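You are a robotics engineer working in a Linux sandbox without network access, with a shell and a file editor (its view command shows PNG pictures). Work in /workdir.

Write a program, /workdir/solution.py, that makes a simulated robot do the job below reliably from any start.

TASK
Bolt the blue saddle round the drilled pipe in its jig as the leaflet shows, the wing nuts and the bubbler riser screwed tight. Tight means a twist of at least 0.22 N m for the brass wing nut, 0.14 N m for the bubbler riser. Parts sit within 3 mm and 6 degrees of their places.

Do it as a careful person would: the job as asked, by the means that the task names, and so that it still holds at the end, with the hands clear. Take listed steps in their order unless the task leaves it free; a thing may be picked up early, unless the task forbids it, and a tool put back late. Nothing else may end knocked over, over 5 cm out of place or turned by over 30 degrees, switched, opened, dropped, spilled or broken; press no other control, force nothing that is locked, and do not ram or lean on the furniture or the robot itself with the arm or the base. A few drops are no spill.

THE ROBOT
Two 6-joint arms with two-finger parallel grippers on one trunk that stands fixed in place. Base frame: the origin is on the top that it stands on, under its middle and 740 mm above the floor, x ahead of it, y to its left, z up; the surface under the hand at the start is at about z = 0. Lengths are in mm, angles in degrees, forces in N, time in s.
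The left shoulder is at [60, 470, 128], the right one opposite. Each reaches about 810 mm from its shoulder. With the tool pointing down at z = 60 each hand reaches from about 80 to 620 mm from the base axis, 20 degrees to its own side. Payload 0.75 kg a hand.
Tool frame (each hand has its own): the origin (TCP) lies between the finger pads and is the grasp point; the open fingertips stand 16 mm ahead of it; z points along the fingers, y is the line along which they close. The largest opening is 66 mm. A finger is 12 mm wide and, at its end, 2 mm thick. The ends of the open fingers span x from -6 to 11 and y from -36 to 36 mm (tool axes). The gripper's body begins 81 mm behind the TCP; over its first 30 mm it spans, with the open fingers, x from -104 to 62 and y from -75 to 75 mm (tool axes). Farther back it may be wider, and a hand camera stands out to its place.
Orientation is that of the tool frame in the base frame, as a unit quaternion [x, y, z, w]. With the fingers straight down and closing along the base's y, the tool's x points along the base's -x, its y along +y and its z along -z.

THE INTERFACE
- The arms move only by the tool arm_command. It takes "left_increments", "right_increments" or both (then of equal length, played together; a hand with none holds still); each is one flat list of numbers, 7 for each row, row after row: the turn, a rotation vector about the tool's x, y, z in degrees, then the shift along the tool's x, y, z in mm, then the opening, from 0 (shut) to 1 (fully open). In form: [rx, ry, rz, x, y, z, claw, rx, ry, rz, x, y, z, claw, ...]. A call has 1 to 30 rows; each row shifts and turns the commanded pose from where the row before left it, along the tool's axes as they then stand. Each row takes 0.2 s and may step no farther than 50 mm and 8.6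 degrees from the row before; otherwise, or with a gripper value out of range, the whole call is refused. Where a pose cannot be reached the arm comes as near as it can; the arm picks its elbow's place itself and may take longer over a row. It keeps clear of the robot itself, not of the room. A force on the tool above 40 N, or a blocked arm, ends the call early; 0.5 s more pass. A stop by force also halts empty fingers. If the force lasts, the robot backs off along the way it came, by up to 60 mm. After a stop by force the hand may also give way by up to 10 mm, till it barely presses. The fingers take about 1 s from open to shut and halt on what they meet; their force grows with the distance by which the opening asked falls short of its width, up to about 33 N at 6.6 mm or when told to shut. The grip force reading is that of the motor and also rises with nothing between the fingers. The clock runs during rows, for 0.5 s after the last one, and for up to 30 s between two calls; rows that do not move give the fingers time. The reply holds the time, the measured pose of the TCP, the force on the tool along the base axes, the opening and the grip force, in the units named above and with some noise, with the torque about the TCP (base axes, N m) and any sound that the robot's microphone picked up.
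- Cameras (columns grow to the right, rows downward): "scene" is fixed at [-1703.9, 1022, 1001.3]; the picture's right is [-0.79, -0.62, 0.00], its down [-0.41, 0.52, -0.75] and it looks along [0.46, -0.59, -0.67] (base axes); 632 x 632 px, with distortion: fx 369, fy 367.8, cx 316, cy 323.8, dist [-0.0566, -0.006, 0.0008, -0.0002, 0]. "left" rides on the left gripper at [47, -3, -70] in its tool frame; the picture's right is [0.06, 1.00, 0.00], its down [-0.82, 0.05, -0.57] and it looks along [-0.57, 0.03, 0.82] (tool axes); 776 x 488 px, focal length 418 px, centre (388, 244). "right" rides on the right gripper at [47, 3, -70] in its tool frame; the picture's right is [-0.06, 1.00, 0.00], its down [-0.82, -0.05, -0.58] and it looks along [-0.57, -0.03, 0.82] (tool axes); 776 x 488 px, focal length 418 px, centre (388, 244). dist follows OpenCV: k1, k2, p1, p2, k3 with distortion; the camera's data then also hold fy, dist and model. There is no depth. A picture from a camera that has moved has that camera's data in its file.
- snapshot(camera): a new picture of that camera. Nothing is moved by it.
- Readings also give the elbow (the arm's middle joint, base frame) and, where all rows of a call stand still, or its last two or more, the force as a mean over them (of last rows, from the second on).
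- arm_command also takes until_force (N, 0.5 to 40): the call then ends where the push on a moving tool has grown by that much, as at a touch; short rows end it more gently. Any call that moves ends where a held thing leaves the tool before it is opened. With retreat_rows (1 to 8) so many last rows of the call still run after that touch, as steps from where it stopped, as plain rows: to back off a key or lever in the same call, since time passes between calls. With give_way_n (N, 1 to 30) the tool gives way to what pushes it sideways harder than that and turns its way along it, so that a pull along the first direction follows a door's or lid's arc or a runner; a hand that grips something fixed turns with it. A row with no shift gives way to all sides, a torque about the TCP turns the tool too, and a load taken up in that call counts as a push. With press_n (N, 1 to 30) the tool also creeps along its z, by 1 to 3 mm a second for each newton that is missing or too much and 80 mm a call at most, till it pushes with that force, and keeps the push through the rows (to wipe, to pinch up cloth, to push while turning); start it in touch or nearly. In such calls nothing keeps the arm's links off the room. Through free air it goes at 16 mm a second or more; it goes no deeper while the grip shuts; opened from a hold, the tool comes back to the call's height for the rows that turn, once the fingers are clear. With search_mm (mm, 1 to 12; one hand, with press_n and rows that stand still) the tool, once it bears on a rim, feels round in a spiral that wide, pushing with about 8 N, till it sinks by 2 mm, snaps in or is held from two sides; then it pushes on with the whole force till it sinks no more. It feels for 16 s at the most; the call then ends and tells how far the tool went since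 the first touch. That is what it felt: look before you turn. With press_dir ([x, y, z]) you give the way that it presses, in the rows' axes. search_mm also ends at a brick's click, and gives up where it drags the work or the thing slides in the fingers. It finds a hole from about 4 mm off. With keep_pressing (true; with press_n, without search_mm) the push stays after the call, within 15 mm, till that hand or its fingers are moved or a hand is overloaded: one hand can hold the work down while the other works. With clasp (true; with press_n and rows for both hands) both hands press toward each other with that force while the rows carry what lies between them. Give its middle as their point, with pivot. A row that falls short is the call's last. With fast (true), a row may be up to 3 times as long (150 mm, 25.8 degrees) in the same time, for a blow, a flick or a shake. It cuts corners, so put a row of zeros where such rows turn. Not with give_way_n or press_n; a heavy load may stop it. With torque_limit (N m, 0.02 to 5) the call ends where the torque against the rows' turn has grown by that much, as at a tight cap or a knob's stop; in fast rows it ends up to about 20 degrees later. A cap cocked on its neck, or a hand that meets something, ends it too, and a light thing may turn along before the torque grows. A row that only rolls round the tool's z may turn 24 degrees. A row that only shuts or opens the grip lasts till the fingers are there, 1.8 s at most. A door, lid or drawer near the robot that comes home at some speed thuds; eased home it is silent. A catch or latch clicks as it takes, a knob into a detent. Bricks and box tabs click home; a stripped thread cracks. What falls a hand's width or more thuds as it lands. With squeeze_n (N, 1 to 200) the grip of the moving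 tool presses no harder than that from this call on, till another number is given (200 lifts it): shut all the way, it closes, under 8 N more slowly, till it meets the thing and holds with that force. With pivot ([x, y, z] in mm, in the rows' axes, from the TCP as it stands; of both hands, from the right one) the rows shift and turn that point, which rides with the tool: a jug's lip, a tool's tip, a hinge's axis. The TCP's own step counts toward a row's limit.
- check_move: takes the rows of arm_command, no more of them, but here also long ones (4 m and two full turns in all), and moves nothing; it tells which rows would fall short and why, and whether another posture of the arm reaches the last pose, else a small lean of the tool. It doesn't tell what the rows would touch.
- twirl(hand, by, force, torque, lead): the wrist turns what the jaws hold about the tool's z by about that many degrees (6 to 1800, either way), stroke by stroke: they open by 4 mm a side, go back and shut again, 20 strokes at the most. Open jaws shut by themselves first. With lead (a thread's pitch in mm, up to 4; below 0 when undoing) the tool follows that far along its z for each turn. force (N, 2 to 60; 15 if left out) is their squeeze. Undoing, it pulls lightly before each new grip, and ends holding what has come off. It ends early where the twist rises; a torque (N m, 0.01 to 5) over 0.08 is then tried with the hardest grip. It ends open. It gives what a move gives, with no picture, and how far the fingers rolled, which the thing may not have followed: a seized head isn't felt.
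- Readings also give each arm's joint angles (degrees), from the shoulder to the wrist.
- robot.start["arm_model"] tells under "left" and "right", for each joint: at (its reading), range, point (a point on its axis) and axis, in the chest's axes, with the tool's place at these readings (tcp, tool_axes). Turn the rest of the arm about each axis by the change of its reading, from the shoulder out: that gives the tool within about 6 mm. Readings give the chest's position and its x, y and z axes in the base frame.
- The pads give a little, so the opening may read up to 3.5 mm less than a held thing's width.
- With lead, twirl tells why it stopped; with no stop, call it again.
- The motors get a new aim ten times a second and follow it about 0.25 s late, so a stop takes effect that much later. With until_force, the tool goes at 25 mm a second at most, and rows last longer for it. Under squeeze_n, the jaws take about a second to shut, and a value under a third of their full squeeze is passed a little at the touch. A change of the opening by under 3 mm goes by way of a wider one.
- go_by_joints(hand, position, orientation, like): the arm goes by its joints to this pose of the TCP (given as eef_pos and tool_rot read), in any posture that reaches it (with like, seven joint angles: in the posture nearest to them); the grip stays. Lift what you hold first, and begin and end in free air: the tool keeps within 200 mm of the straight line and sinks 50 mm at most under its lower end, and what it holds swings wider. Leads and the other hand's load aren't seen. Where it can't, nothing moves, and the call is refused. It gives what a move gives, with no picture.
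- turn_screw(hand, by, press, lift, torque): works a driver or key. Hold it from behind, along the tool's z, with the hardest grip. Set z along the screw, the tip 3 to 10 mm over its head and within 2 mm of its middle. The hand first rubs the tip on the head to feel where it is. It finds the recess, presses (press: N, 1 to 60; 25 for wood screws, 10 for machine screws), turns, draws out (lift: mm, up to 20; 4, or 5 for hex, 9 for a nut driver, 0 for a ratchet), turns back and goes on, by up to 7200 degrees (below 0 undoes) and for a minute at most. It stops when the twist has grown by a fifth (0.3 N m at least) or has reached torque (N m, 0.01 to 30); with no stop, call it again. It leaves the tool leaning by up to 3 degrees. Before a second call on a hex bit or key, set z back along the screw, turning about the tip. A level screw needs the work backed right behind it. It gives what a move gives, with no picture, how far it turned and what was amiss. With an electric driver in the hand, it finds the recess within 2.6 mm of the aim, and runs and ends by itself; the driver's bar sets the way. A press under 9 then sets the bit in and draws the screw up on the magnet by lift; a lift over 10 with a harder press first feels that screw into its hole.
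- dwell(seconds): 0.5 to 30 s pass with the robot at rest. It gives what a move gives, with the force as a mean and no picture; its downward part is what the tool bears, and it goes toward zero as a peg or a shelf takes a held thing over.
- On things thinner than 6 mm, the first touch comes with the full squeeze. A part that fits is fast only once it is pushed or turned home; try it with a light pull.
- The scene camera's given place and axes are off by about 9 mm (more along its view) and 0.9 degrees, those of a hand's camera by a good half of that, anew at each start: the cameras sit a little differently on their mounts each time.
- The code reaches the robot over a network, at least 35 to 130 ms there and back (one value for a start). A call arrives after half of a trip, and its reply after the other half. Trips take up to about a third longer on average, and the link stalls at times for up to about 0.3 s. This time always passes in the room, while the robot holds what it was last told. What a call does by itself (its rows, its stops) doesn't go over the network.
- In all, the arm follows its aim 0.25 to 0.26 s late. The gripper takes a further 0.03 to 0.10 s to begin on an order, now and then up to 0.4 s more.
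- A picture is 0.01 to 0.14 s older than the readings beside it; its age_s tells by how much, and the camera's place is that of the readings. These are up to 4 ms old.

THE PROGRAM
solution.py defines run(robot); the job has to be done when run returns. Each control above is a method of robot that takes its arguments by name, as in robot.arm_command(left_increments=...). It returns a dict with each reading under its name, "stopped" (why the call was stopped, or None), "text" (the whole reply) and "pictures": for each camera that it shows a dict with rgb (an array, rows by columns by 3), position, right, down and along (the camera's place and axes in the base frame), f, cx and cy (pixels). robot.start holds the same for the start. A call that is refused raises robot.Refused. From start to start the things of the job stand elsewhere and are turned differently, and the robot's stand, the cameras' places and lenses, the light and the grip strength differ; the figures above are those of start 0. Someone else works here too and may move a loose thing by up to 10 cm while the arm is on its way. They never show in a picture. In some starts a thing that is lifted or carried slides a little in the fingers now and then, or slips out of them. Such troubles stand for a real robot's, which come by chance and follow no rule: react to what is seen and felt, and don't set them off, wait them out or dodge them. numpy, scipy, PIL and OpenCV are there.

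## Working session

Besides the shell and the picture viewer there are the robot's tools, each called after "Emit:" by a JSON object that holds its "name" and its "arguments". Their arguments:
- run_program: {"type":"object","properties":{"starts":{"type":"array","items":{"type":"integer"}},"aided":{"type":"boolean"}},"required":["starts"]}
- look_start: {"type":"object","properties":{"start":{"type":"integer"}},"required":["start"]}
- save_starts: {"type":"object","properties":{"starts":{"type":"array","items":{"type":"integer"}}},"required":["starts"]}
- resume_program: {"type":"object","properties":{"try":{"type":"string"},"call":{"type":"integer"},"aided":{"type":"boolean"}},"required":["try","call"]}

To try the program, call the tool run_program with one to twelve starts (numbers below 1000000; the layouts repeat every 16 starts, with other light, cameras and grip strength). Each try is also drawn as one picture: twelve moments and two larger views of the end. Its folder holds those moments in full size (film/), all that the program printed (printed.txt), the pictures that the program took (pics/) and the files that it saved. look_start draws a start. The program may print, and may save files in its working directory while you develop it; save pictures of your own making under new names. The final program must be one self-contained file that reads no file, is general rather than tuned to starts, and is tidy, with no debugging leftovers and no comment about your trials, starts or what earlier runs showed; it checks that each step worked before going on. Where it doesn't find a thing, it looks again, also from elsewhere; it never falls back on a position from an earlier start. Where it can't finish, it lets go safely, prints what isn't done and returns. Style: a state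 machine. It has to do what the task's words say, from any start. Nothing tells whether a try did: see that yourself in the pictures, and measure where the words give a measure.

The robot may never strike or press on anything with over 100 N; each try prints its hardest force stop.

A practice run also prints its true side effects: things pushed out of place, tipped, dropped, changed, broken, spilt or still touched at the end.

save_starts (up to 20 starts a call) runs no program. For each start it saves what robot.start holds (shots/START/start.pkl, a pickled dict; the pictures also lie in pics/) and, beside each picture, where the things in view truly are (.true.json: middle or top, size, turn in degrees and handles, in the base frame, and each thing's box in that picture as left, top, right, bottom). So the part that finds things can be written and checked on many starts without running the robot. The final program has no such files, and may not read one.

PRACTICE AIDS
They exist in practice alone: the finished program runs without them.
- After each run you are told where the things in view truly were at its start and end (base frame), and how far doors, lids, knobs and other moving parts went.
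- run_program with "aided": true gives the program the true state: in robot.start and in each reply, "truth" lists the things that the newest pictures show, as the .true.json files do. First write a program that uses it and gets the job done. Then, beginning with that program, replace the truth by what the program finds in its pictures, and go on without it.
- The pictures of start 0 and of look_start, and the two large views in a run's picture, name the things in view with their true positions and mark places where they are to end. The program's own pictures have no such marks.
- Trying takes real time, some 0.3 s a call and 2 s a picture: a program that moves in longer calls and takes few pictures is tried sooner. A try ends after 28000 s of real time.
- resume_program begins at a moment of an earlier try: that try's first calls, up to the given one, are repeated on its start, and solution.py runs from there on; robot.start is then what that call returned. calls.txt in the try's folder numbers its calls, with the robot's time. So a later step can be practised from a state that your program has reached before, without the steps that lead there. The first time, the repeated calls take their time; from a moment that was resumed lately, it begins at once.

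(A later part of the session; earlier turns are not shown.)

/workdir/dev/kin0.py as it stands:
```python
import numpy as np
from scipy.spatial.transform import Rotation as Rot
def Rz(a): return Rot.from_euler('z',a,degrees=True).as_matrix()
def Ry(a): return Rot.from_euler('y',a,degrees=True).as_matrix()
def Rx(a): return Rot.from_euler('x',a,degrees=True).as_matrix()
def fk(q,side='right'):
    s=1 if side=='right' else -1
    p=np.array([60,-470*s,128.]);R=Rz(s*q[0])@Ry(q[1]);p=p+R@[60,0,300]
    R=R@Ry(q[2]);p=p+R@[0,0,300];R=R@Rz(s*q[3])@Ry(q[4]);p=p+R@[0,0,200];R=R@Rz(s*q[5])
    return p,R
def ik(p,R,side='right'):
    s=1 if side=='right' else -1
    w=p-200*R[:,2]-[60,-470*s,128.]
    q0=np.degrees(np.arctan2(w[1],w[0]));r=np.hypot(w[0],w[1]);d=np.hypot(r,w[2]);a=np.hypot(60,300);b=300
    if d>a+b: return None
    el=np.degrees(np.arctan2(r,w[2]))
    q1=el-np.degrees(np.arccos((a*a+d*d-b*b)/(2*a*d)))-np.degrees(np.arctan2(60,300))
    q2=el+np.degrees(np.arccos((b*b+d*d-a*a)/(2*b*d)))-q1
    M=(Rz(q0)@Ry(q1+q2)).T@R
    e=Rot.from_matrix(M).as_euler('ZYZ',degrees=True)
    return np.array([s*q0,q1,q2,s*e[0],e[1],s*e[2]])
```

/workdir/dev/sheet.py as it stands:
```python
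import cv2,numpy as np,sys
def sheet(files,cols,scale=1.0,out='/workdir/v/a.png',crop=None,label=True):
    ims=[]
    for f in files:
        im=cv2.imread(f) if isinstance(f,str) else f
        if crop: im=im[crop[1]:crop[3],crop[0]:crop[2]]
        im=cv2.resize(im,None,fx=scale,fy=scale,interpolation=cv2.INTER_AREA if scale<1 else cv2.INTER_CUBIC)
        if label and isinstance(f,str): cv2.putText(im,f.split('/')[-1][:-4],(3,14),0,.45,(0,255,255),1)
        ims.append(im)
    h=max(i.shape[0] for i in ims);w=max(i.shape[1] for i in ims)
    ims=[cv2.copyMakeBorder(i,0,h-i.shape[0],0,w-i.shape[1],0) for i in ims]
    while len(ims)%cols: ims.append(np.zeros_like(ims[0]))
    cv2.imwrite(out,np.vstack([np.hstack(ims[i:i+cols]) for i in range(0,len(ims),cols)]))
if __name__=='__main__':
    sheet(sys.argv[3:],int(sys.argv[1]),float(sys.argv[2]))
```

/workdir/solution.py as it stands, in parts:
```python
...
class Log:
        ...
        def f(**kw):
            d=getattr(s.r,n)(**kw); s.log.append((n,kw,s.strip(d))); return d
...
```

View /workdir/v/a.png

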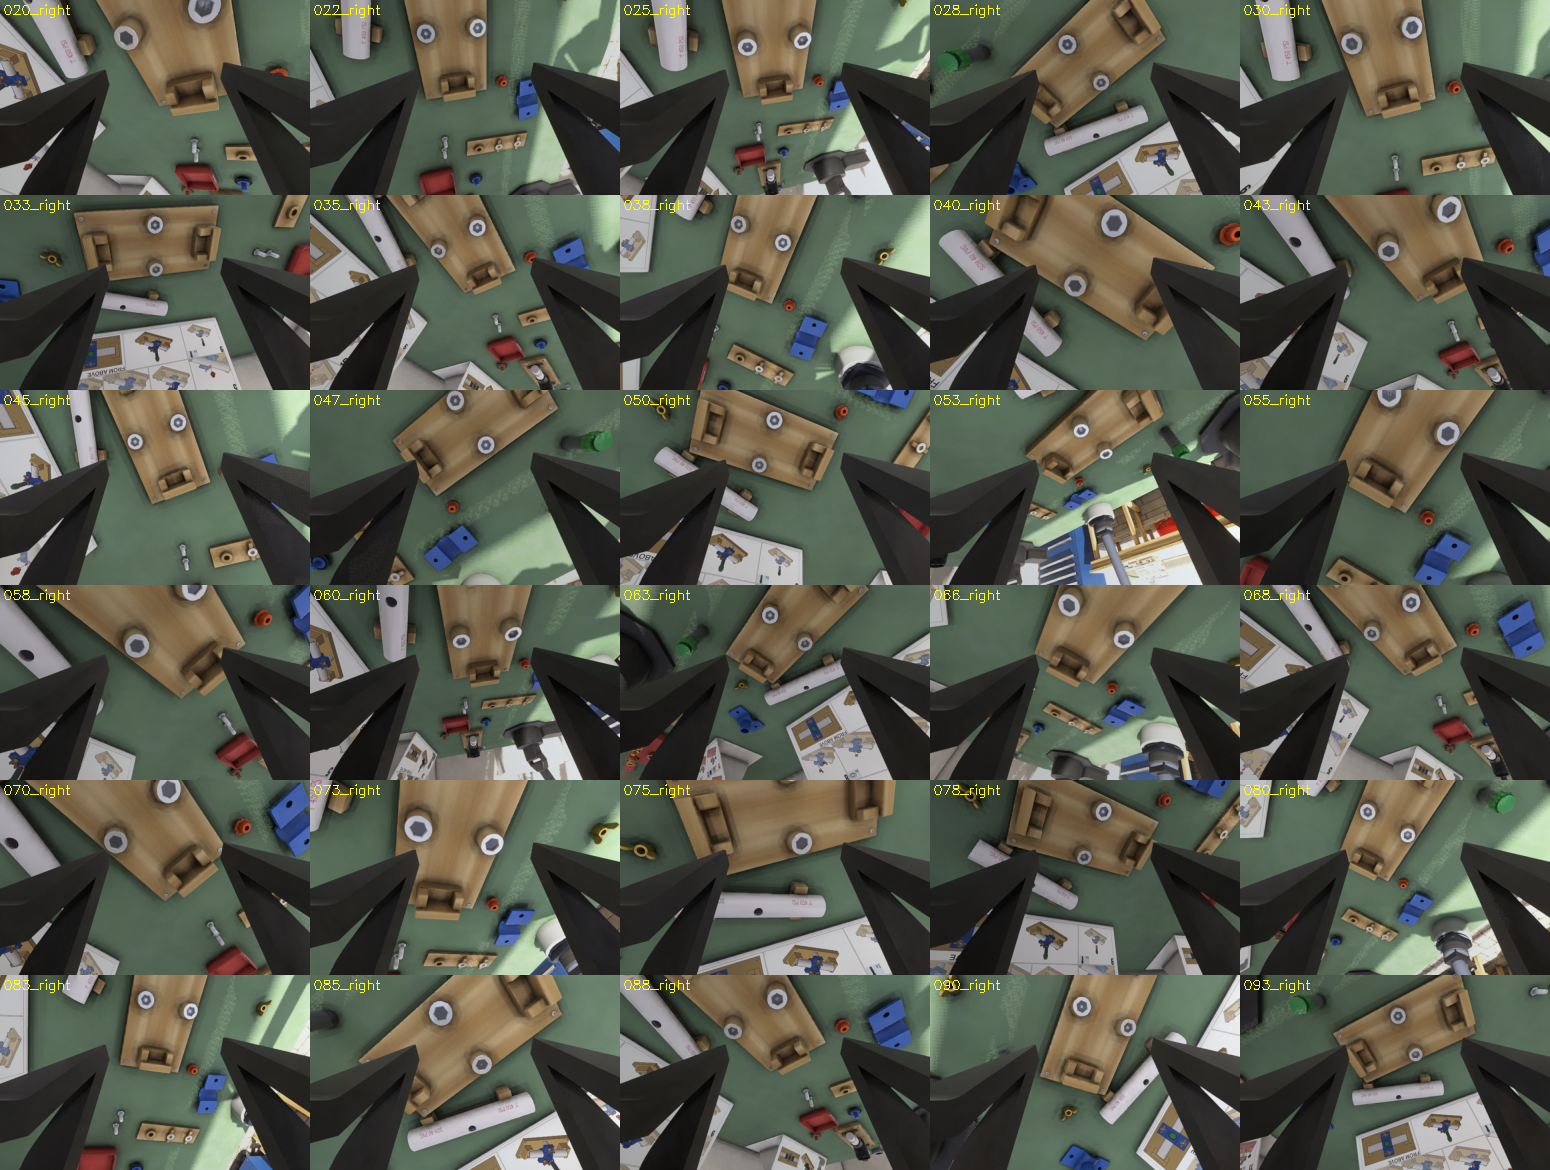

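```bash
cd /workdir; python3 -c "
import sys;sys.path.insert(0,'dev')
from sheet import *
P='runs/004_start1/pics/'
def c(n,x,y,w=260,h=200): 
    im=cv2.imread(P+f'{n:03d}_right.png')[y:y+h,x:x+w]; return np.clip(im*1.3,0,255).astype(np.uint8)
sheet([c(20,350,90),c(75,130,0),c(40,260,0,260,300)[:200],c(55,260,130),c(73,200,170),c(53,250,30)],3,2.0)
"
```

```text
(no output)
```

View /workdir/v/a.png

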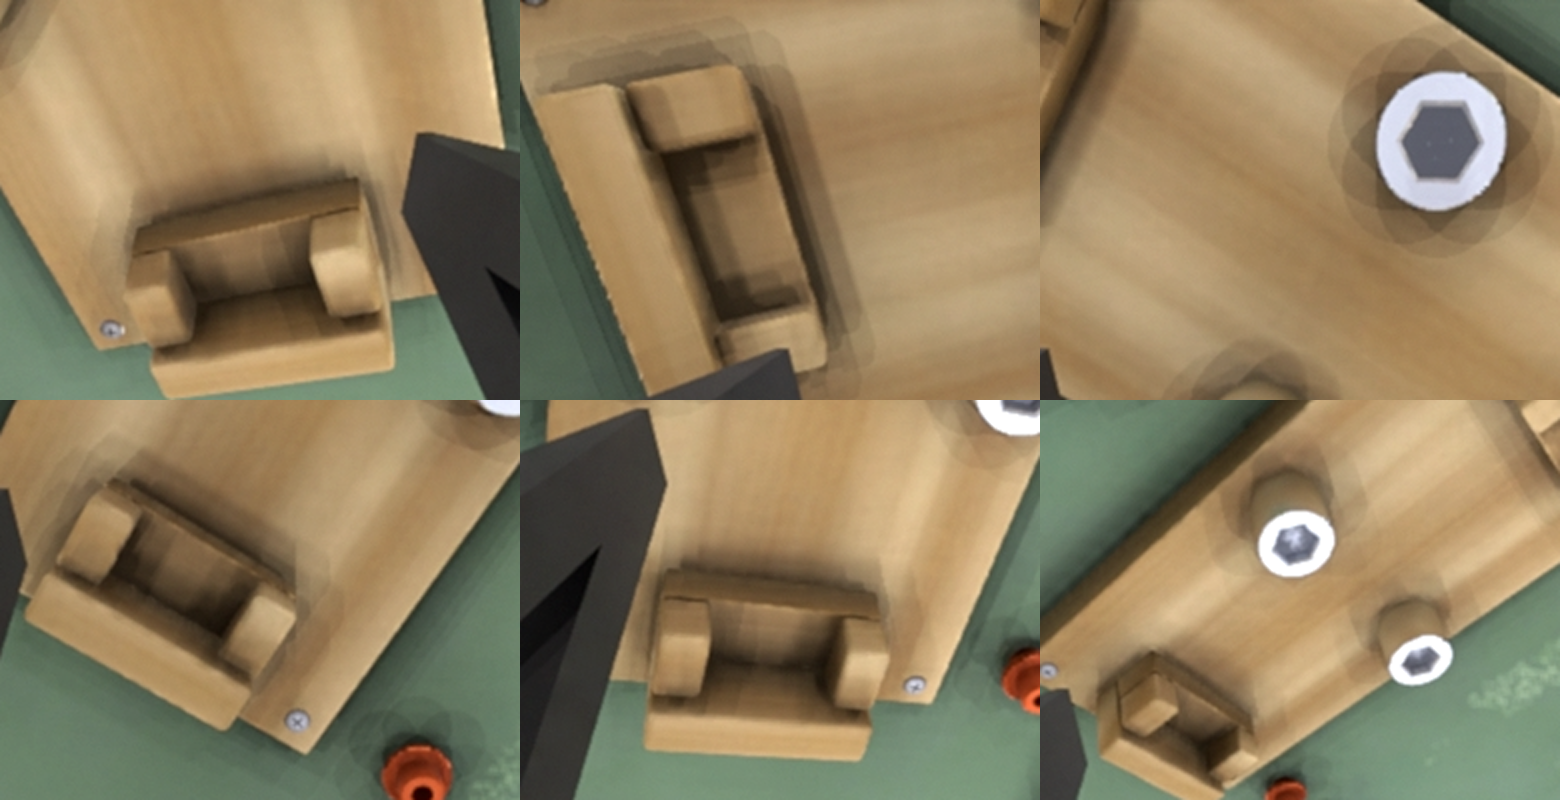

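```bash
cd /workdir; cat > dev/data.py <<'EOF'
import pickle,glob,cv2,numpy as np,json
def load(run):
    """list of dict(name, side, rgb, cam data, q, opening, readings)"""
    d=glob.glob(f'/workdir/runs/{run:03d}_*')[0] if isinstance(run,int) else run
    log=pickle.load(open(d+'/log.pkl','rb'))
    files=sorted(f for f in glob.glob(d+'/pics/*.png') if not f.split('/')[-1].startswith('000_'))
    out=[];last=log[0][2];k=0
    for n,kw,r in log[1:]:
        if n=='snapshot':
            side=kw['camera'];c=r['pictures'][side]
            out.append(dict(file=files[k],side=side,cam=c,read=last,truth=r.get('truth'),q=np.delete(last[side+'_joint angles'],2),opening=last[side+'_opening']));k+=1
        elif 'right_eef_pos' in r: last=r
    return out,log
def camT(c):
    T=np.eye(4);T[:3,:3]=np.array([c['right'],c['down'],c['along']]).T
    u,_,v=np.linalg.svd(T[:3,:3]);T[:3,:3]=u@v;T[:3,3]=c['position'];return T
EOF
python3 -c "
import sys;sys.path.insert(0,'dev')
from data import *
V,log=load(4)
for v in V[6:]:
    if v['file'][-13:-10] in ('033','050','093','073','053','040'): print(v['file'][-13:],v['cam']['position'],v['cam']['along'])
import cv2
ims=[]
for n in (50,93,73,53):
    im=cv2.imread(f'runs/004_start1/pics/{n:03d}_right.png')[0:350,120:640]
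    im=cv2.resize(np.clip(im*1.25,0,255).astype(np.uint8),None,fx=1.5,fy=1.5,interpolation=cv2.INTER_CUBIC)
    for x in range(150,640,50): cv2.putText(im,str(x),(int((x-120)*1.5)-12,520),0,.35,(0,255,255),1); cv2.line(im,(int((x-120)*1.5),500),(int((x-120)*1.5),508),(0,255,255))
    for y in range(0,350,50): cv2.putText(im,str(y),(10,int(y*1.5)+4),0,.35,(0,255,255),1); cv2.line(im,(0,int(y*1.5)),(8,int(y*1.5)),(0,255,255))
    ims.append(im)
from sheet import *
sheet(ims,2)
"
```

```text
033_right.png [ 211.9 -253.   323.3] [ 0.5307  0.1757 -0.8292]
040_right.png [ 270.7 -187.4  224.4] [ 0.352   0.0615 -0.934 ]
050_right.png [ 273.9 -216.2  334.5] [ 0.3052  0.2119 -0.9284]
053_right.png [ 500.3 -273.7  278. ] [-0.7229  0.3908 -0.5698]
073_right.png [ 340.  -253.5  204.7] [-0.3292  0.4978 -0.8023]
093_right.png [ 211.1 -188.5  336. ] [ 0.4596 -0.1609 -0.8734]
```

View /workdir/v/a.png

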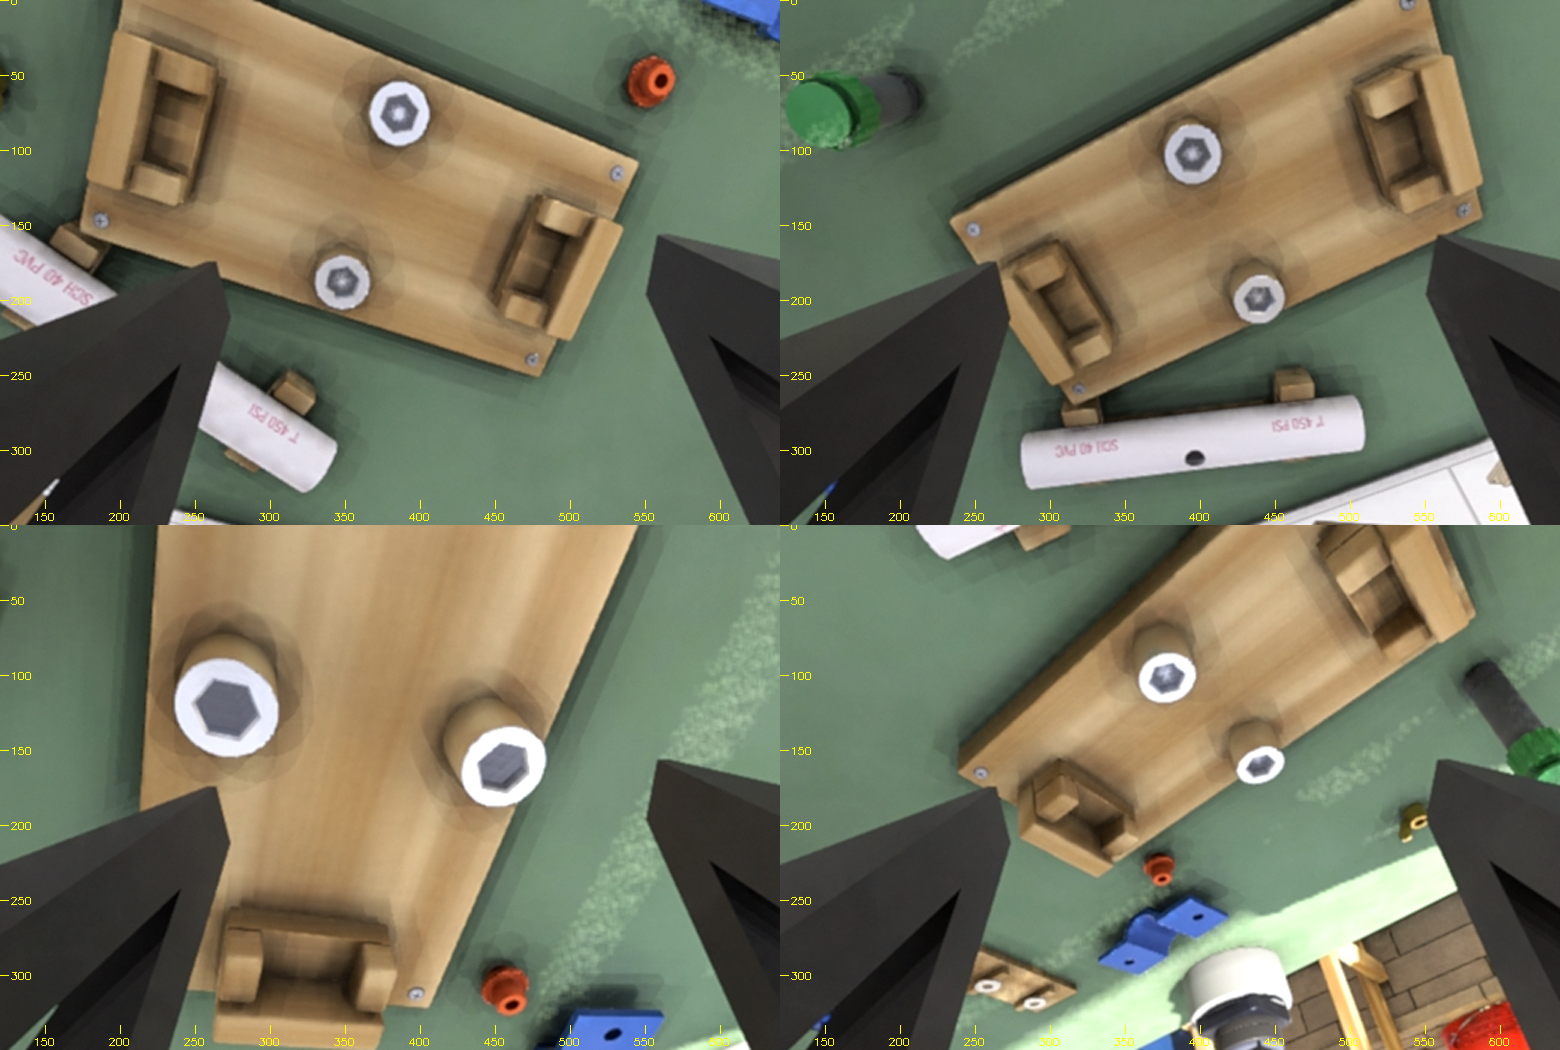

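```bash
cd /workdir; cat > dev/t1.py <<'EOF'
import sys;sys.path.insert(0,'dev')
from data import *
from kin0 import *
from scipy.optimize import least_squares
V,log=load(4);V={int(v['file'][-13:-10]):v for v in V if v['side']=='right'}
obs={50:((0,0),[('p',-1,0,399,114),('p',1,0,342,282),('s',-1,1,617,173),('s',1,1,532,359),('s',1,-1,101,220),('c',-1,1,638,162),('c',1,1,540,376),('c',1,-1,80,230),('w',-1,1,623,229),('w',1,1,570,339),('w',-1,-1,114,31),('w',1,-1,88,183),('g',0,0,661,80)]),
93:((780,0),[('p',-1,0,1192,153),('p',1,0,1259,299),('s',-1,-1,973,230),('s',1,-1,1078,390),('s',1,1,1463,210),('s',-1,1,1407,3),('c',-1,-1,950,221),('c',1,-1,1073,404),('c',1,1,1482,217),('w',-1,1,1450,56),('w',1,1,1481,184),('r',0,0,817,112),('h',0,0,1194,458)]),
73:((0,525),[('p',1,0,226,707),('p',-1,0,503,766),('s',-1,1,416,994),('c',-1,1,428,1008),('w',1,1,214,1043),('w',-1,1,380,1049),('g',0,0,508,1004)]),
53:((780,525),[('p',1,0,1167,677),('p',-1,0,1260,764),('s',1,1,981,773),('c',1,1,960,773),('w',1,1,1036,838),('w',-1,1,1100,876),('w',-1,-1,1475,615),('g',0,0,1161,879)])}
def res(x):
    jx,jy,ja,px,pz,sx,sy,bz,cx,cy,wx,wy,wz=x[:13];r=[]
    for i,(n,(o,L)) in enumerate(obs.items()):
        T=camT(V[n]['cam']);d=x[13+6*i:19+6*i];R=Rot.from_rotvec(d[:3],degrees=True).as_matrix()@T[:3,:3];c=T[:3,3]+d[3:]
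        r+=list(d[:3]/3)+list(d[3:]/10)
        for k,a,b,X,Y in L:
            P={'p':[a*px,0,pz],'s':[a*sx,b*sy,bz],'c':[a*cx,b*cy,bz],'w':[a*wx,b*wy,wz]}.get(k)
            P=Rz(ja)@P+[jx,jy,0] if P else np.array({'g':[202,-74,21.3],'r':[178,-307,88],'h':[414,-262,41.7]}[k])
            p=R.T@(P-c);r+=list((p[:2]/p[2]*417.6+[388,244]-[(X-o[0])/1.5+120,(Y-o[1])/1.5])/.7)
    return np.array(r)
s=least_squares(res,np.r_[295,-190,5,39,40,55,120,15,62,130,35,120,55,np.zeros(24)])
print(s.x[:13].round(1),s.x[13:].reshape(4,6).round(1),s.cost,np.sqrt(np.diag(np.linalg.inv(s.jac.T@s.jac)))[:13].round(1))
EOF
python3 dev/t1.py
```

```text
[ 2.993e+02 -1.905e+02  1.000e-01  3.980e+01  4.350e+01  5.250e+01
  1.157e+02  1.980e+01  6.080e+01  1.238e+02  2.890e+01  1.136e+02
  5.470e+01] [[ 1.3 -0.2 -2.4 -3.9 -2.   1. ]
 [ 1.6  1.3 -2.2 -1.3 -2.   4.5]
 [ 0.6  0.2 -3.   0.1  4.4  2.6]
 [ 0.7  0.4 -2.7 -0.2  5.8 -0.4]] 121.72651158562851 [0.4 0.4 0.1 0.3 1.2 0.3 0.5 1.1 0.3 0.6 0.2 0.6 1.1]
```

```bash
cd /workdir; mkdir -p src; cat > src/a_geom.py <<'EOF'
import cv2
import numpy as np
from scipy.spatial.transform import Rotation


# ---------------------------------------------------------------- geometry (mm, degrees)

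def turn(vector):
    return cv2.Rodrigues(np.radians(np.asarray(vector, float)))[0]


def turn_of(matrix):
    return Rotation.from_matrix(matrix[:3, :3]).as_rotvec(degrees=True)


def pose(x=0.0, y=0.0, z=0.0, rx=0.0, ry=0.0, rz=0.0):
    """A shift with a turn given as a rotation vector."""
    out = np.eye(4)
    out[:3, :3] = turn([rx, ry, rz])
    out[:3, 3] = x, y, z
    return out


def frame(position, axes):
    out = np.eye(4)
    out[:3, :3] = axes[:3, :3]
    out[:3, 3] = position
    return out


def inv(t):
    return frame(-t[:3, :3].T @ t[:3, 3], t[:3, :3].T)


def apply(t, points):
    return np.asarray(points, float) @ t[:3, :3].T + t[:3, 3]


def six(t):
    return np.r_[t[:3, 3], turn_of(t)]


def nudged(t, step):
    """t shifted and turned about its own origin, along the axes of its parent."""
    return frame(t[:3, 3] + step[:3], turn(step[3:6]) @ t[:3, :3])


def gap(a, b):
    """The step with which nudged() takes b to a."""
    return np.r_[a[:3, 3] - b[:3, 3], turn_of(a[:3, :3] @ b[:3, :3].T)]


def yaw_of(t):
    return np.degrees(np.arctan2(t[1, 0] - t[0, 1], t[0, 0] + t[1, 1]))


def lean_of(t):
    return np.degrees(np.arccos(np.clip(t[2, 2], -1, 1)))


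def wrap(angle, period=360.0):
    return (angle + period / 2) % period - period / 2


def norm(v):
    return np.linalg.norm(v, axis=-1)


def unit(v):
    return v / np.maximum(norm(v), 1e-9)[..., None]


def slopes(function, x, step=1e-3):
    """A function's value and its Jacobian."""
    value = function(x)
    return value, np.stack([(function(x + d) - value) / step for d in step * np.eye(len(x))], -1)
EOF
cat > src/b_mesh.py <<'EOF'
# ---------------------------------------------------------------- shapes

class Solid:
    """A skin over rings of points. The rings run anticlockwise about the way in which they advance."""

    def __init__(self, rings, trust=1.0, lines=None):
        rings = np.asarray(rings, float)
        self.rings = np.concatenate([0 * rings[:1] + rings[0].mean(0), rings, 0 * rings[:1] + rings[-1].mean(0)])
        self.trust = trust
        self.lines = lines or {}

    def moved(self, t):
        return Solid(apply(t, self.rings[1:-1]), self.trust, self.lines)


def circle(radius, z, n=36):
    a = np.arange(n) * 2 * np.pi / n
    return np.c_[radius * np.cos(a), radius * np.sin(a), np.full(n, float(z))]


def hexagon(flats, z, n=36):
    """Corners on the y axis."""
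    a = np.arange(n) * 360 / n
    return circle(flats / 2 / np.cos(np.radians(wrap(a, 60))), z, n)


def lathe(profile, n=36, **how):
    return Solid([circle(r, z, n) for r, z in profile], **how)


def block(x0, x1, y0, y1, z0, z1, **how):
    (x0, x1), (y0, y1) = sorted((x0, x1)), sorted((y0, y1))
    return Solid([[(x0, y0, z), (x1, y0, z), (x1, y1, z), (x0, y1, z)] for z in (z0, z1)], **how)


class Mesh:
    """Triangles that hide things, and edges that may show in a picture."""

    def __init__(self, solids):
        points, quads, ends, sides, trust, drawn = [], [], [], [], [], []
        first_point = first_quad = 0
        for solid in solids:
            m, n = solid.rings.shape[:2]
            at = first_point + np.arange(m * n).reshape(m, n)
            on = np.roll(at, -1, 1)
            quad = first_quad + np.arange((m - 1) * n).reshape(m - 1, n)
            points.append(solid.rings.reshape(-1, 3))
            quads.append(np.stack([at[:-1], on[:-1], on[1:], at[1:]], -1).reshape(-1, 4))
            ends += [np.stack([at[1:-1], on[1:-1]], -1), np.stack([at[1:-2], at[2:-1]], -1)]
            sides += [np.stack([quad[:-1], quad[1:]], -1), np.stack([quad, np.roll(quad, 1, 1)], -1)[1:-1]]
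            trust += [np.repeat([solid.lines.get(i, solid.trust) for i in range(m - 2)], n),
                      np.full((m - 3) * n, solid.trust)]
            drawn += [np.repeat([i in solid.lines for i in range(m - 2)], n), np.zeros((m - 3) * n, bool)]
            first_point += m * n
            first_quad += (m - 1) * n
        self.points, self.quads = np.concatenate(points), np.concatenate(quads)
        corner = self.points[self.quads]
        self.normals = unit(np.cross(corner[:, 2] - corner[:, 0], corner[:, 3] - corner[:, 1]))
        self.middles = corner.mean(1)
        ends, sides = (np.concatenate([a.reshape(-1, 2) for a in group]) for group in (ends, sides))
        trust, drawn = np.concatenate(trust), np.concatenate(drawn)
        fold = (self.normals[sides[:, 0]] * self.normals[sides[:, 1]]).sum(1)
        keep = (trust > 0) & (drawn | (fold < 0.9999))
        self.ends, self.sides, self.trust = ends[keep], sides[keep], trust[keep]
        self.crease = (drawn | (fold < 0.87))[keep]

    def facing(self, eye):
        return ((eye - self.middles) * self.normals).sum(1) > 0
EOF
cat > src/c_view.py <<'EOF'
# ---------------------------------------------------------------- pictures and edge fitting

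OPPONENT = np.array([[0.35, 0.45, 0.20], [1.10, -1.10, 0.0], [-0.45, -0.45, 0.90]], np.float32)


class Picture:
    """One picture of a hand camera; 'blind' marks the pixels that the fingers cover."""

    def __init__(self, data):
        self.rgb = np.ascontiguousarray(data["rgb"][..., :3])
        self.height, self.width = self.rgb.shape[:2]
        self.f = float(data["f"])
        self.centre = np.array([data["cx"], data["cy"]], float) - 0.5
        self.smooth = cv2.GaussianBlur(self.rgb.astype(np.float32), (0, 0), 0.7)
        self.colour = self.smooth @ OPPONENT.T
        self.blind = np.zeros((self.height, self.width), bool)
        self._bins = {}

    def project(self, points):
        return points[..., :2] / np.maximum(points[..., 2:], 1.0) * self.f + self.centre

    def ray(self, pixel):
        pixel = np.asarray(pixel, float)
        return np.concatenate([(pixel - self.centre) / self.f, np.ones(pixel.shape[:-1] + (1,))], -1)

    def look_up(self, image, pixels):
        u = np.clip(np.rint(pixels[..., 0]), 0, self.width - 1).astype(int)
        v = np.clip(np.rint(pixels[..., 1]), 0, self.height - 1).astype(int)
        return image[v, u]

    def shows(self, pixels, margin=3):
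        inside = ((pixels >= margin) & (pixels < [self.width - margin, self.height - margin])).all(-1)
        return inside & ~self.look_up(self.blind, pixels)

    def edge_bins(self, spread):
        """For eight directions, how clearly an edge runs across that direction, from 0 to 1."""
        if spread not in self._bins:
            tone = np.log(self.smooth + 30) @ (OPPONENT * np.float32([[0.6], [1.0], [1.0]])).T
            tone = cv2.GaussianBlur(tone, (0, 0), 0.45 * spread)
            dx, dy = cv2.Sobel(tone, -1, 1, 0) / 8, cv2.Sobel(tone, -1, 0, 1) / 8
            xx, xy, yy = (dx * dx).sum(2), (dx * dy).sum(2), (dy * dy).sum(2)
            power = xx + yy + (0.05 / (0.8 + 0.45 * spread)) ** 2
            bins = [((xx - yy) * np.cos(a) + 2 * xy * np.sin(a)) / power for a in np.arange(8) * np.pi / 4]
            bins = np.maximum(np.stack(bins, -1), -0.3).astype(np.float32)
            bins[self.blind] = 0
            bins[[0, -1]] = bins[:, [0, -1]] = 0
            self._bins[spread] = bins
        return self._bins[spread]

    def edge_score(self, pixels, normals, weights, spread):
        """Mean edge clarity under outlines; the leading axes of pixels run over the outlines."""
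        which = np.rint(np.arctan2(normals[..., 1], normals[..., 0]) * 8 / np.pi).astype(int) % 8
        u = np.clip(np.rint(pixels[..., 0]), 0, self.width - 1).astype(int)
        v = np.clip(np.rint(pixels[..., 1]), 0, self.height - 1).astype(int)
        return self.edge_bins(spread)[v, u, which] @ weights / max(weights.sum(), 1e-9)

    def edges_near(self, pixels, normals, reach):
        """For each point, the offset along its normal of the likeliest edge, and that edge's clarity."""
        steps = np.arange(-2 * reach - 1.5, 2 * reach + 1.6, 0.5)
        line = pixels[:, None] + steps[None, :, None] * normals[:, None]
        along = normals[:, None, ::-1] * [1, -1]
        profile = sum(cv2.remap(self.colour, (line + k * along).astype(np.float32), None, cv2.INTER_LINEAR,
                                borderMode=cv2.BORDER_REPLICATE) for k in (-1, 0, 1)) / 3
        slope = norm(profile[:, 2:] - profile[:, :-2])
        before, here, after = slope[:, :-2], slope[:, 1:-1], slope[:, 2:]
        peak = (here >= before) & (here > after) & self.shows(line[:, 2:-2], 2)
        offset = steps[2:-2] + 0.25 * np.clip((before - after) / np.minimum(before - 2 * here + after, -1e-6), -1, 1)
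        merit = peak * here / (here + 15) * np.exp(-0.5 * (offset / reach) ** 2)
        best = np.arange(len(pixels)), merit.argmax(1)
        return offset[best], (merit[best] > 0) * here[best] ** 2 / (here[best] ** 2 + 36)


def hidden(points, bodies):
    """Which points (camera frame) lie behind the bodies, given as (mesh, pose in the camera frame)."""
    covered = np.zeros(len(points), bool)
    if not len(points):
        return covered
    rays = np.c_[points[:, :2] / points[:, 2:], np.ones(len(points))].astype(np.float32)
    for mesh, t in bodies:
        quads = apply(t, mesh.points)[mesh.quads[mesh.facing(inv(t)[:3, 3])]]
        quads = quads[(quads[..., 2] > 5).all(1)]
        flat = quads[..., :2] / quads[..., 2:]
        quads = quads[((flat.max(1) > rays[:, :2].min(0)) & (flat.min(1) < rays[:, :2].max(0))).all(1)]
        faces = np.concatenate([quads[:, [0, 1, 2]], quads[:, [0, 2, 3]]])
        faces = faces[np.abs(np.linalg.det(faces)) > 1e-3]
        if len(faces):
            shares = (rays @ np.linalg.inv(faces).astype(np.float32).transpose(1, 2, 0).reshape(3, -1))
            a, b, c = np.split(shares, 3, axis=1)
            nearer = (a + b + c) * (points[:, 2:] - 0.7).astype(np.float32) > 1
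            covered |= ((np.minimum(np.minimum(a, b), c) >= 0) & nearer).any(1)
    return covered


class Outline:
    """Points on those edges of a mesh that a picture should show."""

    def __init__(self, picture, mesh, t, others=(), spacing=4.0):
        front = mesh.facing(inv(t)[:3, 3])[mesh.sides]
        rim = front[:, 0] != front[:, 1]
        edges = np.flatnonzero(rim | (mesh.crease & front[:, 0]))
        ends = apply(t, mesh.points[mesh.ends[edges]])
        length = norm(picture.project(ends[:, 1]) - picture.project(ends[:, 0])) * (ends[..., 2] > 15).all(1)
        run = np.r_[0, np.cumsum(np.minimum(length, 1500))]
        marks = np.arange(spacing / 2, run[-1], spacing)
        at = np.searchsorted(run, marks) - 1
        share = ((marks - run[at]) / np.diff(run)[at])[:, None]
        seen = ends[at, 0] * (1 - share) + ends[at, 1] * share
        keep = picture.shows(picture.project(seen))
        keep[keep] = ~hidden(seen[keep], [(mesh, t), *others])
        self.edges, self.share = edges[at[keep]], share[keep]
        a, b = mesh.points[mesh.ends[self.edges]].transpose(1, 0, 2)
        self.points, self.ways = a + (b - a) * self.share, unit(b - a)
        self.weights = mesh.trust[self.edges] * np.where(rim[self.edges], 1.0, 0.7)
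        self.picture = picture

    def place(self, t):
        """Pixels and normals with the mesh at pose t, or at a stack of poses."""
        axes = np.swapaxes(t[..., :3, :3], -1, -2)
        points = self.points @ axes + t[..., None, :3, 3]
        pixels = self.picture.project(points)
        way = unit(self.picture.project(points + 0.1 * self.ways @ axes) - pixels)
        return pixels, way[..., ::-1] * [1, -1]

    def score(self, t, spread=1.5):
        return self.picture.edge_score(*self.place(t), self.weights, spread)


class Fit:
    """Gauss-Newton fit of parameters x to the edges in pictures.

    layout(x) lists (picture, mesh, pose in the camera frame, fitted); a mesh that is not fitted only hides.
    """

    def __init__(self, layout, x, mean, information, reaches=(4, 2.5, 1.5, 1.0, 1.0), spacing=4.0):
        x = np.array(x, float)
        for reach in reaches:
            items = layout(x)
            found = []
            for i, (picture, mesh, t, fitted) in enumerate(items):
                if fitted:
                    others = [(m, u) for k, (p, m, u, _) in enumerate(items) if p is picture and k != i]
                    outline = Outline(picture, mesh, t, others, spacing)
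                    if len(outline.points):
                        pixels, normals = outline.place(t)
                        offset, clarity = picture.edges_near(pixels, normals, reach)
                        found.append((i, outline, normals, (pixels * normals).sum(1) + offset, clarity))
            self.x, self.information, self.support, self.seen = x, 0 * information, {}, {}
            if not found:
                return

            def misses(y):
                at = layout(y)
                return np.concatenate([(o.picture.project(apply(at[i][2], o.points)) * n).sum(1) - aim
                                       for i, o, n, aim, _ in found])

            miss, jacobian = slopes(misses, x)
            weight = np.concatenate([o.weights * clarity for _, o, _, _, clarity in found]) * spacing / 4
            step = np.zeros(len(x))
            for _ in range(4):
                robust = weight / (1 + ((miss + jacobian @ step) / (0.55 * reach)) ** 2)
                own = jacobian.T @ (jacobian * robust[:, None])
                step = np.linalg.solve(own + information, information @ (mean - x) - jacobian.T @ (robust * miss))
            x = x + step
            close = np.abs(miss + jacobian @ step) < 1.0
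            for i, outline, _, _, clarity in found:
                hit, close = close[:len(clarity)], close[len(clarity):]
                self.seen[i] = outline.weights.sum() * spacing
                self.support[i] = (outline.weights * clarity * hit).sum() / outline.weights.sum()
            self.x, self.information = x, own
EOF
cat > dev/lib.py <<'EOF'
import glob,sys,os
sys.path.insert(0,'/workdir/dev')
for _f in sorted(glob.glob('/workdir/src/[a-y]_*.py')): exec(compile(open(_f).read(),_f,'exec'))
from data import *
from sheet import sheet
np.set_printoptions(suppress=True,linewidth=170,precision=2)
def pic(v):
    d=dict(v['cam']);d['rgb']=cv2.imread(v['file'])[...,::-1]
    return Picture(d)
def draw(p,items,scale=2,box=None,pad=15,gain=1.0,spacing=3):
    """items: (mesh,t)"""
    im=cv2.resize(np.clip(p.rgb[...,::-1]*gain,0,255).astype(np.uint8),None,fx=scale,fy=scale,interpolation=cv2.INTER_CUBIC);allp=[]
    for k,(m,t) in enumerate(items):
        o=Outline(p,m,t,[it for j,it in enumerate(items) if j!=k],spacing)
        if not len(o.points): continue
        px,_=o.place(t)
        if k==0: allp.append(px)
        for u in (px+.5)*scale-.5: cv2.circle(im,(int(round(u[0]*8)),int(round(u[1]*8))),6,[(0,0,255),(255,0,255),(0,255,255),(255,255,0)][k%4],-1,cv2.LINE_AA,3)
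    if box=='auto' and allp:
        a=np.concatenate(allp);box=[*np.maximum(a.min(0)-pad,0),*(a.max(0)+pad)]
    if box is not None and box!='auto':
        b=[max(0,int(x*scale)) for x in box];im=im[b[1]:b[3],b[0]:b[2]]
    return im
EOF
cat > dev/t2.py <<'EOF'
from lib import *
import time
def jigmesh(P):
    s=[block(-P['bx'],P['bx'],-P['by'],P['by'],0,P['bz'],lines={0:0.3})]
    for a in (-1,1):
        s.append(Solid([circle(P['pr'],P['bz']),circle(P['pr'],P['pz']),hexagon(P['h1'],P['pz']),hexagon(P['h2'],P['pz']-P['hc']),hexagon(P['h2'],P['pz']-P['hd'])],trust=.3,lines={0:0,1:2,2:1,3:1,4:0}).moved(pose(x=a*P['px'])))
        s.append(block(-P['wx'],P['wx'],a*P['wy0'],a*P['wy1'],P['bz'],P['wz'],trust=.5,lines={0:0}))
        s.append(block(-P['wx'],P['wx'],a*P['cy'],a*P['wy0'],P['bz'],P['cz'],trust=.3,lines={0:0}))
        for b in (-1,1):
            s.append(block(b*P['sx'],b*P['wx'],a*P['cy'],a*P['wy0'],P['cz'],P['sz'],trust=.3,lines={0:0}))
            s.append(lathe([(P['scr'],P['bz']),(P['scr'],P['bz']+.3)],n=18,trust=0,lines={1:2}).moved(pose(b*P['scx'],a*P['scy'])))
    return Mesh(s)
P=dict(bx=61,by=124,bz=19,pr=13,pz=43,h1=15,h2=13.5,hc=1,hd=5,px=39.5,wx=29,wy0=102,wy1=114,wz=54,cy=81,cz=32,sx=17.5,sz=47,scr=3.7,scx=52.7,scy=116)
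if __name__=='__main__':
    V,log=load(4);V=V[6:]
    M=jigmesh(P);J=pose(299.3,-190.5);out=[];ims=[]
    for v in V:
        p=pic(v);t0=time.time()
        p.blind=cv2.dilate(cv2.morphologyEx((p.smooth.max(2)-p.smooth.min(2)<12).astype(np.uint8)*(p.smooth.max(2)<75),cv2.MORPH_OPEN,np.ones((15,15))),np.ones((9,9)))>0
        C=camT(v['cam']);t=inv(C)@J
        o=Outline(p,M,t,spacing=8);best=None
        for a in range(-8,9,2):
            px,n=o.place(pose(rz=a)@t)
            g=np.stack(np.meshgrid(np.arange(-45,46,3),np.arange(-45,46,3)),-1).reshape(-1,1,2)
            sc=p.edge_score(px+g,n,o.weights,4);i=sc.argmax()
            if best is None or sc[i]>best[0]: best=(sc[i],a,g[i,0])
        t=pose(rx=-np.degrees(best[2][1]/p.f),ry=np.degrees(best[2][0]/p.f))@pose(rz=best[1])@t
        f=Fit(lambda x:[(p,M,nudged(t,x),True)],np.zeros(6),np.zeros(6),np.eye(6)/25,reaches=(5,4,3,2,1.5,1,1))
        t=nudged(t,f.x);out.append(J@inv(t))
        print(v['file'][-13:-10],round(best[0],2),round(f.support[0],2),gap(out[-1],C),round(time.time()-t0,2))
        if v['file'][-13:-10] in('050','073','053','075'): ims.append(draw(p,[(M,t)],1.5,[120,0,640,350],gain=1.2))
    pickle.dump(out,open('/tmp/cams4.pkl','wb'));sheet(ims,2)
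EOF
python3 dev/t2.py
```

```text
020 0.63 0.66 [ 0.33  0.15  0.13  2.13  1.05 -2.64] 0.76
022 0.72 0.77 [-0.27 -0.97 -3.61  1.89  0.08 -2.32] 0.51
025 0.67 0.75 [-0.61  2.25 -2.55  1.74  0.06 -2.85] 0.49
028 0.59 0.74 [-3.64 -3.07  2.08  1.83  0.92 -2.37] 0.48
030 0.74 0.71 [ 0.39 -1.37 -3.01  1.95  0.29 -2.46] 0.5
033 0.59 0.66 [ 0.72 -1.15  1.98  1.67  1.33 -2.3 ] 0.51
035 0.71 0.71 [ 2.2  -0.93 -1.94  2.24  1.05 -2.12] 0.51
038 0.69 0.79 [ 2.53  0.88 -3.42  2.21  0.92 -1.89] 0.45
040 0.63 0.63 [ 0.07 -1.22  0.53  1.01  0.39 -2.71] 0.44
043 0.64 0.68 [-0.07  0.45 -1.31  1.92  0.43 -2.86] 0.38
045 0.77 0.82 [ 1.38 -6.67 -3.47  2.31 -0.05 -1.71] 0.41
047 0.59 0.75 [ 0.77  2.97 -2.47  1.99  0.96 -1.72] 0.52
050 0.71 0.77 [-2.12 -3.73 -1.29  1.6   0.14 -2.29] 0.45
053 0.64 0.7 [-3.98  2.22  2.44  1.37 -0.84 -2.23] 0.44
055 0.6 0.68 [ 0.26  0.53 -2.97  2.18  0.55 -2.27] 0.43
058 0.61 0.7 [-0.43 -0.39 -0.96  1.54  0.32 -3.02] 0.4
060 0.61 0.77 [ 0.05  3.35 -1.64  1.62  0.03 -2.97] 0.37
063 0.65 0.71 [-2.97 -2.54  2.93  1.81  1.26 -2.  ] 0.36
066 0.72 0.72 [-0.54  3.4  -0.11  2.11  0.46 -2.85] 0.39
068 0.7 0.71 [ 1.92 -0.23 -0.74  2.05  1.11 -2.28] 0.39
070 0.64 0.7 [-0.58 -1.19 -1.57  1.57  0.29 -2.8 ] 0.41
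073 0.69 0.62 [-1.63  1.57 -1.77  1.78 -0.16 -2.99] 0.42
075 0.53 0.63 [-0.78 -0.98  3.17  1.21  0.96 -3.04] 0.41
078 0.53 0.68 [-0.23 -0.95 -2.05  1.74  0.4  -2.55] 0.49
080 0.65 0.82 [-0.2   2.47 -3.92  2.39  0.38 -2.14] 0.36
083 0.65 0.75 [-3.68 -0.08 -1.15  1.59 -0.99 -1.77] 0.37
085 0.52 0.66 [-2.35 -3.14  2.61  1.92  1.03 -2.72] 0.42
088 0.66 0.68 [ 2.2  -0.16  0.65  2.01  1.38 -2.5 ] 0.42
090 0.64 0.69 [-1.67  0.6   3.05  1.87  1.56 -2.61] 0.42
093 0.61 0.66 [ 0.11 -2.8   2.8   1.7   1.5  -2.25] 0.51
```

View /workdir/v/a.png

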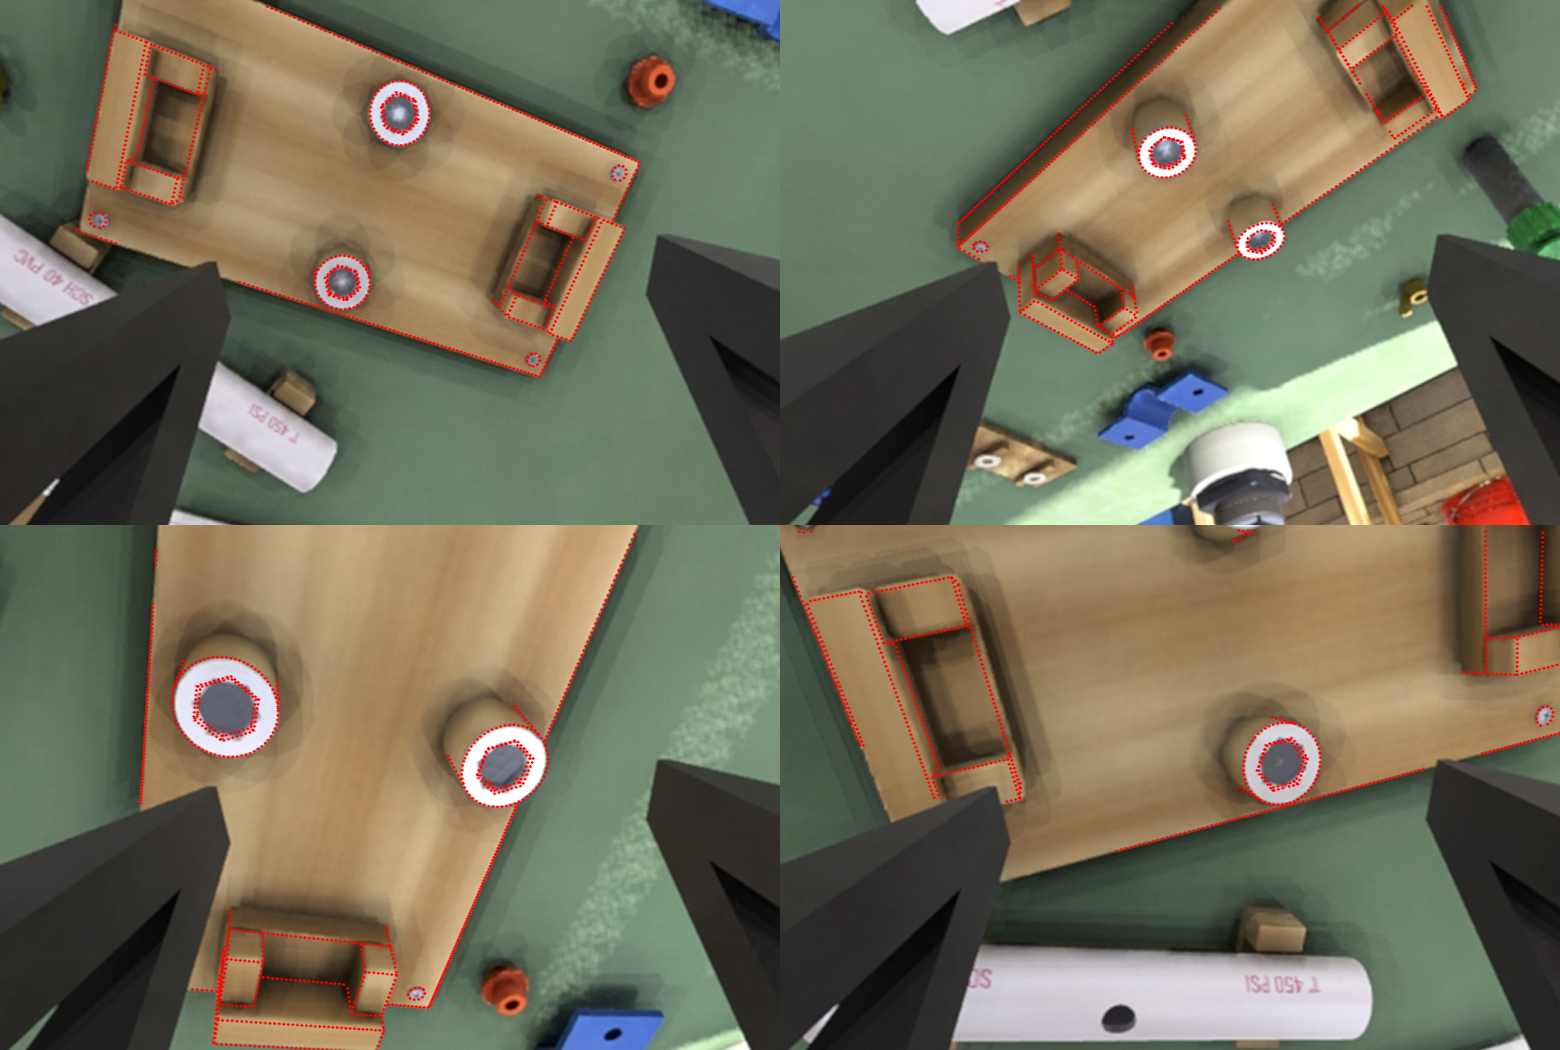

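```bash
cd /workdir; cat >> dev/lib.py <<'EOF'
def shape_ba(build,P,free,pics,ts,reaches=(3,2,1.5,1,1,1),pose_info=None,others=None,sig=1.0,spacing=3):
    """ts: poses of the object in each camera; each is refined freely (with a weak prior)."""
    P=dict(P);ts=list(ts);n=len(free);P0=dict(P);t0=list(ts)
    for reach in reaches:
        M=build(P);dM=[(build({**P,k:P[k]+.01}).points-M.points)/.01 for k in free]
        H=np.eye(n)/sig**2;g=np.array([P0[k]-P[k] for k in free])/sig**2;blocks=[];rms=[]
        for j,(p,t) in enumerate(zip(pics,ts)):
            o=Outline(p,M,t,others[j] if others else (),spacing)
            if len(o.points)<5: blocks.append(None);continue
            px,nr=o.place(t);off,cl=p.edges_near(px,nr,reach)
            f=lambda pts,tt:(p.project(apply(tt,pts))*nr).sum(1)
            b,Jp=slopes(lambda x:f(o.points,nudged(t,x)),np.zeros(6))
            e=M.ends[o.edges]
            Js=np.stack([(f(o.points+.01*(d[e[:,0]]*(1-o.share)+d[e[:,1]]*o.share),t)-b)/.01 for d in dM],1)
            w=o.weights*cl/(1+(off/(.55*reach))**2);rms.append(np.sqrt((w*off**2).sum()/w.sum()))
            I=np.eye(6)*.01 if pose_info is None else pose_info
            A=Jp.T@(Jp*w[:,None])+I;B=Jp.T@(Js*w[:,None]);c=Jp.T@(w*off)+I@gap(t0[j],t)
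            H+=Js.T@(Js*w[:,None])-B.T@np.linalg.solve(A,B);g+=Js.T@(w*off)-B.T@np.linalg.solve(A,c);blocks.append((A,B,c))
        d=np.linalg.solve(H,g)
        for k,x in zip(free,d): P[k]+=x
        ts=[t if b is None else nudged(t,np.linalg.solve(b[0],b[2]-b[1]@d)) for t,b in zip(ts,blocks)]
    print('rms',round(np.mean(rms),3),{k:round(float(P[k]),2) for k in P})
    return P,ts
def dark_blind(p):
    p.blind=cv2.dilate(cv2.morphologyEx((p.smooth.max(2)-p.smooth.min(2)<12).astype(np.uint8)*(p.smooth.max(2)<75),cv2.MORPH_OPEN,np.ones((15,15))),np.ones((9,9)))>0
    return p
EOF
sed -i 's/"""Corners on the y axis."""/"""Corners on the x axis."""/; s/wrap(a, 60))), z, n)/wrap(a + 30, 60))), z, n)/' src/b_mesh.py
cat > dev/t3.py <<'EOF'
from lib import *
from t2 import jigmesh,P
V,log=load(4);V=V[6:];J=pose(299.3,-190.5)
pics=[dark_blind(pic(v)) for v in V];ts=[inv(c)@J for c in pickle.load(open('/tmp/cams4.pkl','rb'))]
P['z0']=0
def build(P):
    m=jigmesh(P);m.points[m.points[:,2]<1e-6,2]=P['z0'];return m
P['z0']=3
P,ts=shape_ba(build,P,[k for k in P if k not in('px','pz','hd')],pics,ts,reaches=(4,3,3,2,2,1.5,1.5,1,1,1),sig=3)
pickle.dump([J@inv(t) for t in ts],open('/tmp/cams4b.pkl','wb'))
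M=build(P)
sheet([draw(pics[i],[(M,ts[i])],2,[130,0,520,350],gain=1.2) for i in (13,21,16,22)],2)
EOF
python3 dev/t3.py
```

```text
rms 0.25 {'bx': 61.4, 'by': 123.6, 'bz': 19.5, 'pr': 12.82, 'pz': 43.0, 'h1': 14.25, 'h2': 14.21, 'hc': 0.81, 'hd': 5.0, 'px': 39.5, 'wx': 29.49, 'wy0': 100.15, 'wy1': 114.46, 'wz': 53.16, 'cy': 79.04, 'cz': 31.99, 'sx': 17.56, 'sz': 47.02, 'scr': 3.32, 'scx': 52.89, 'scy': 115.39, 'z0': 12.66}
```

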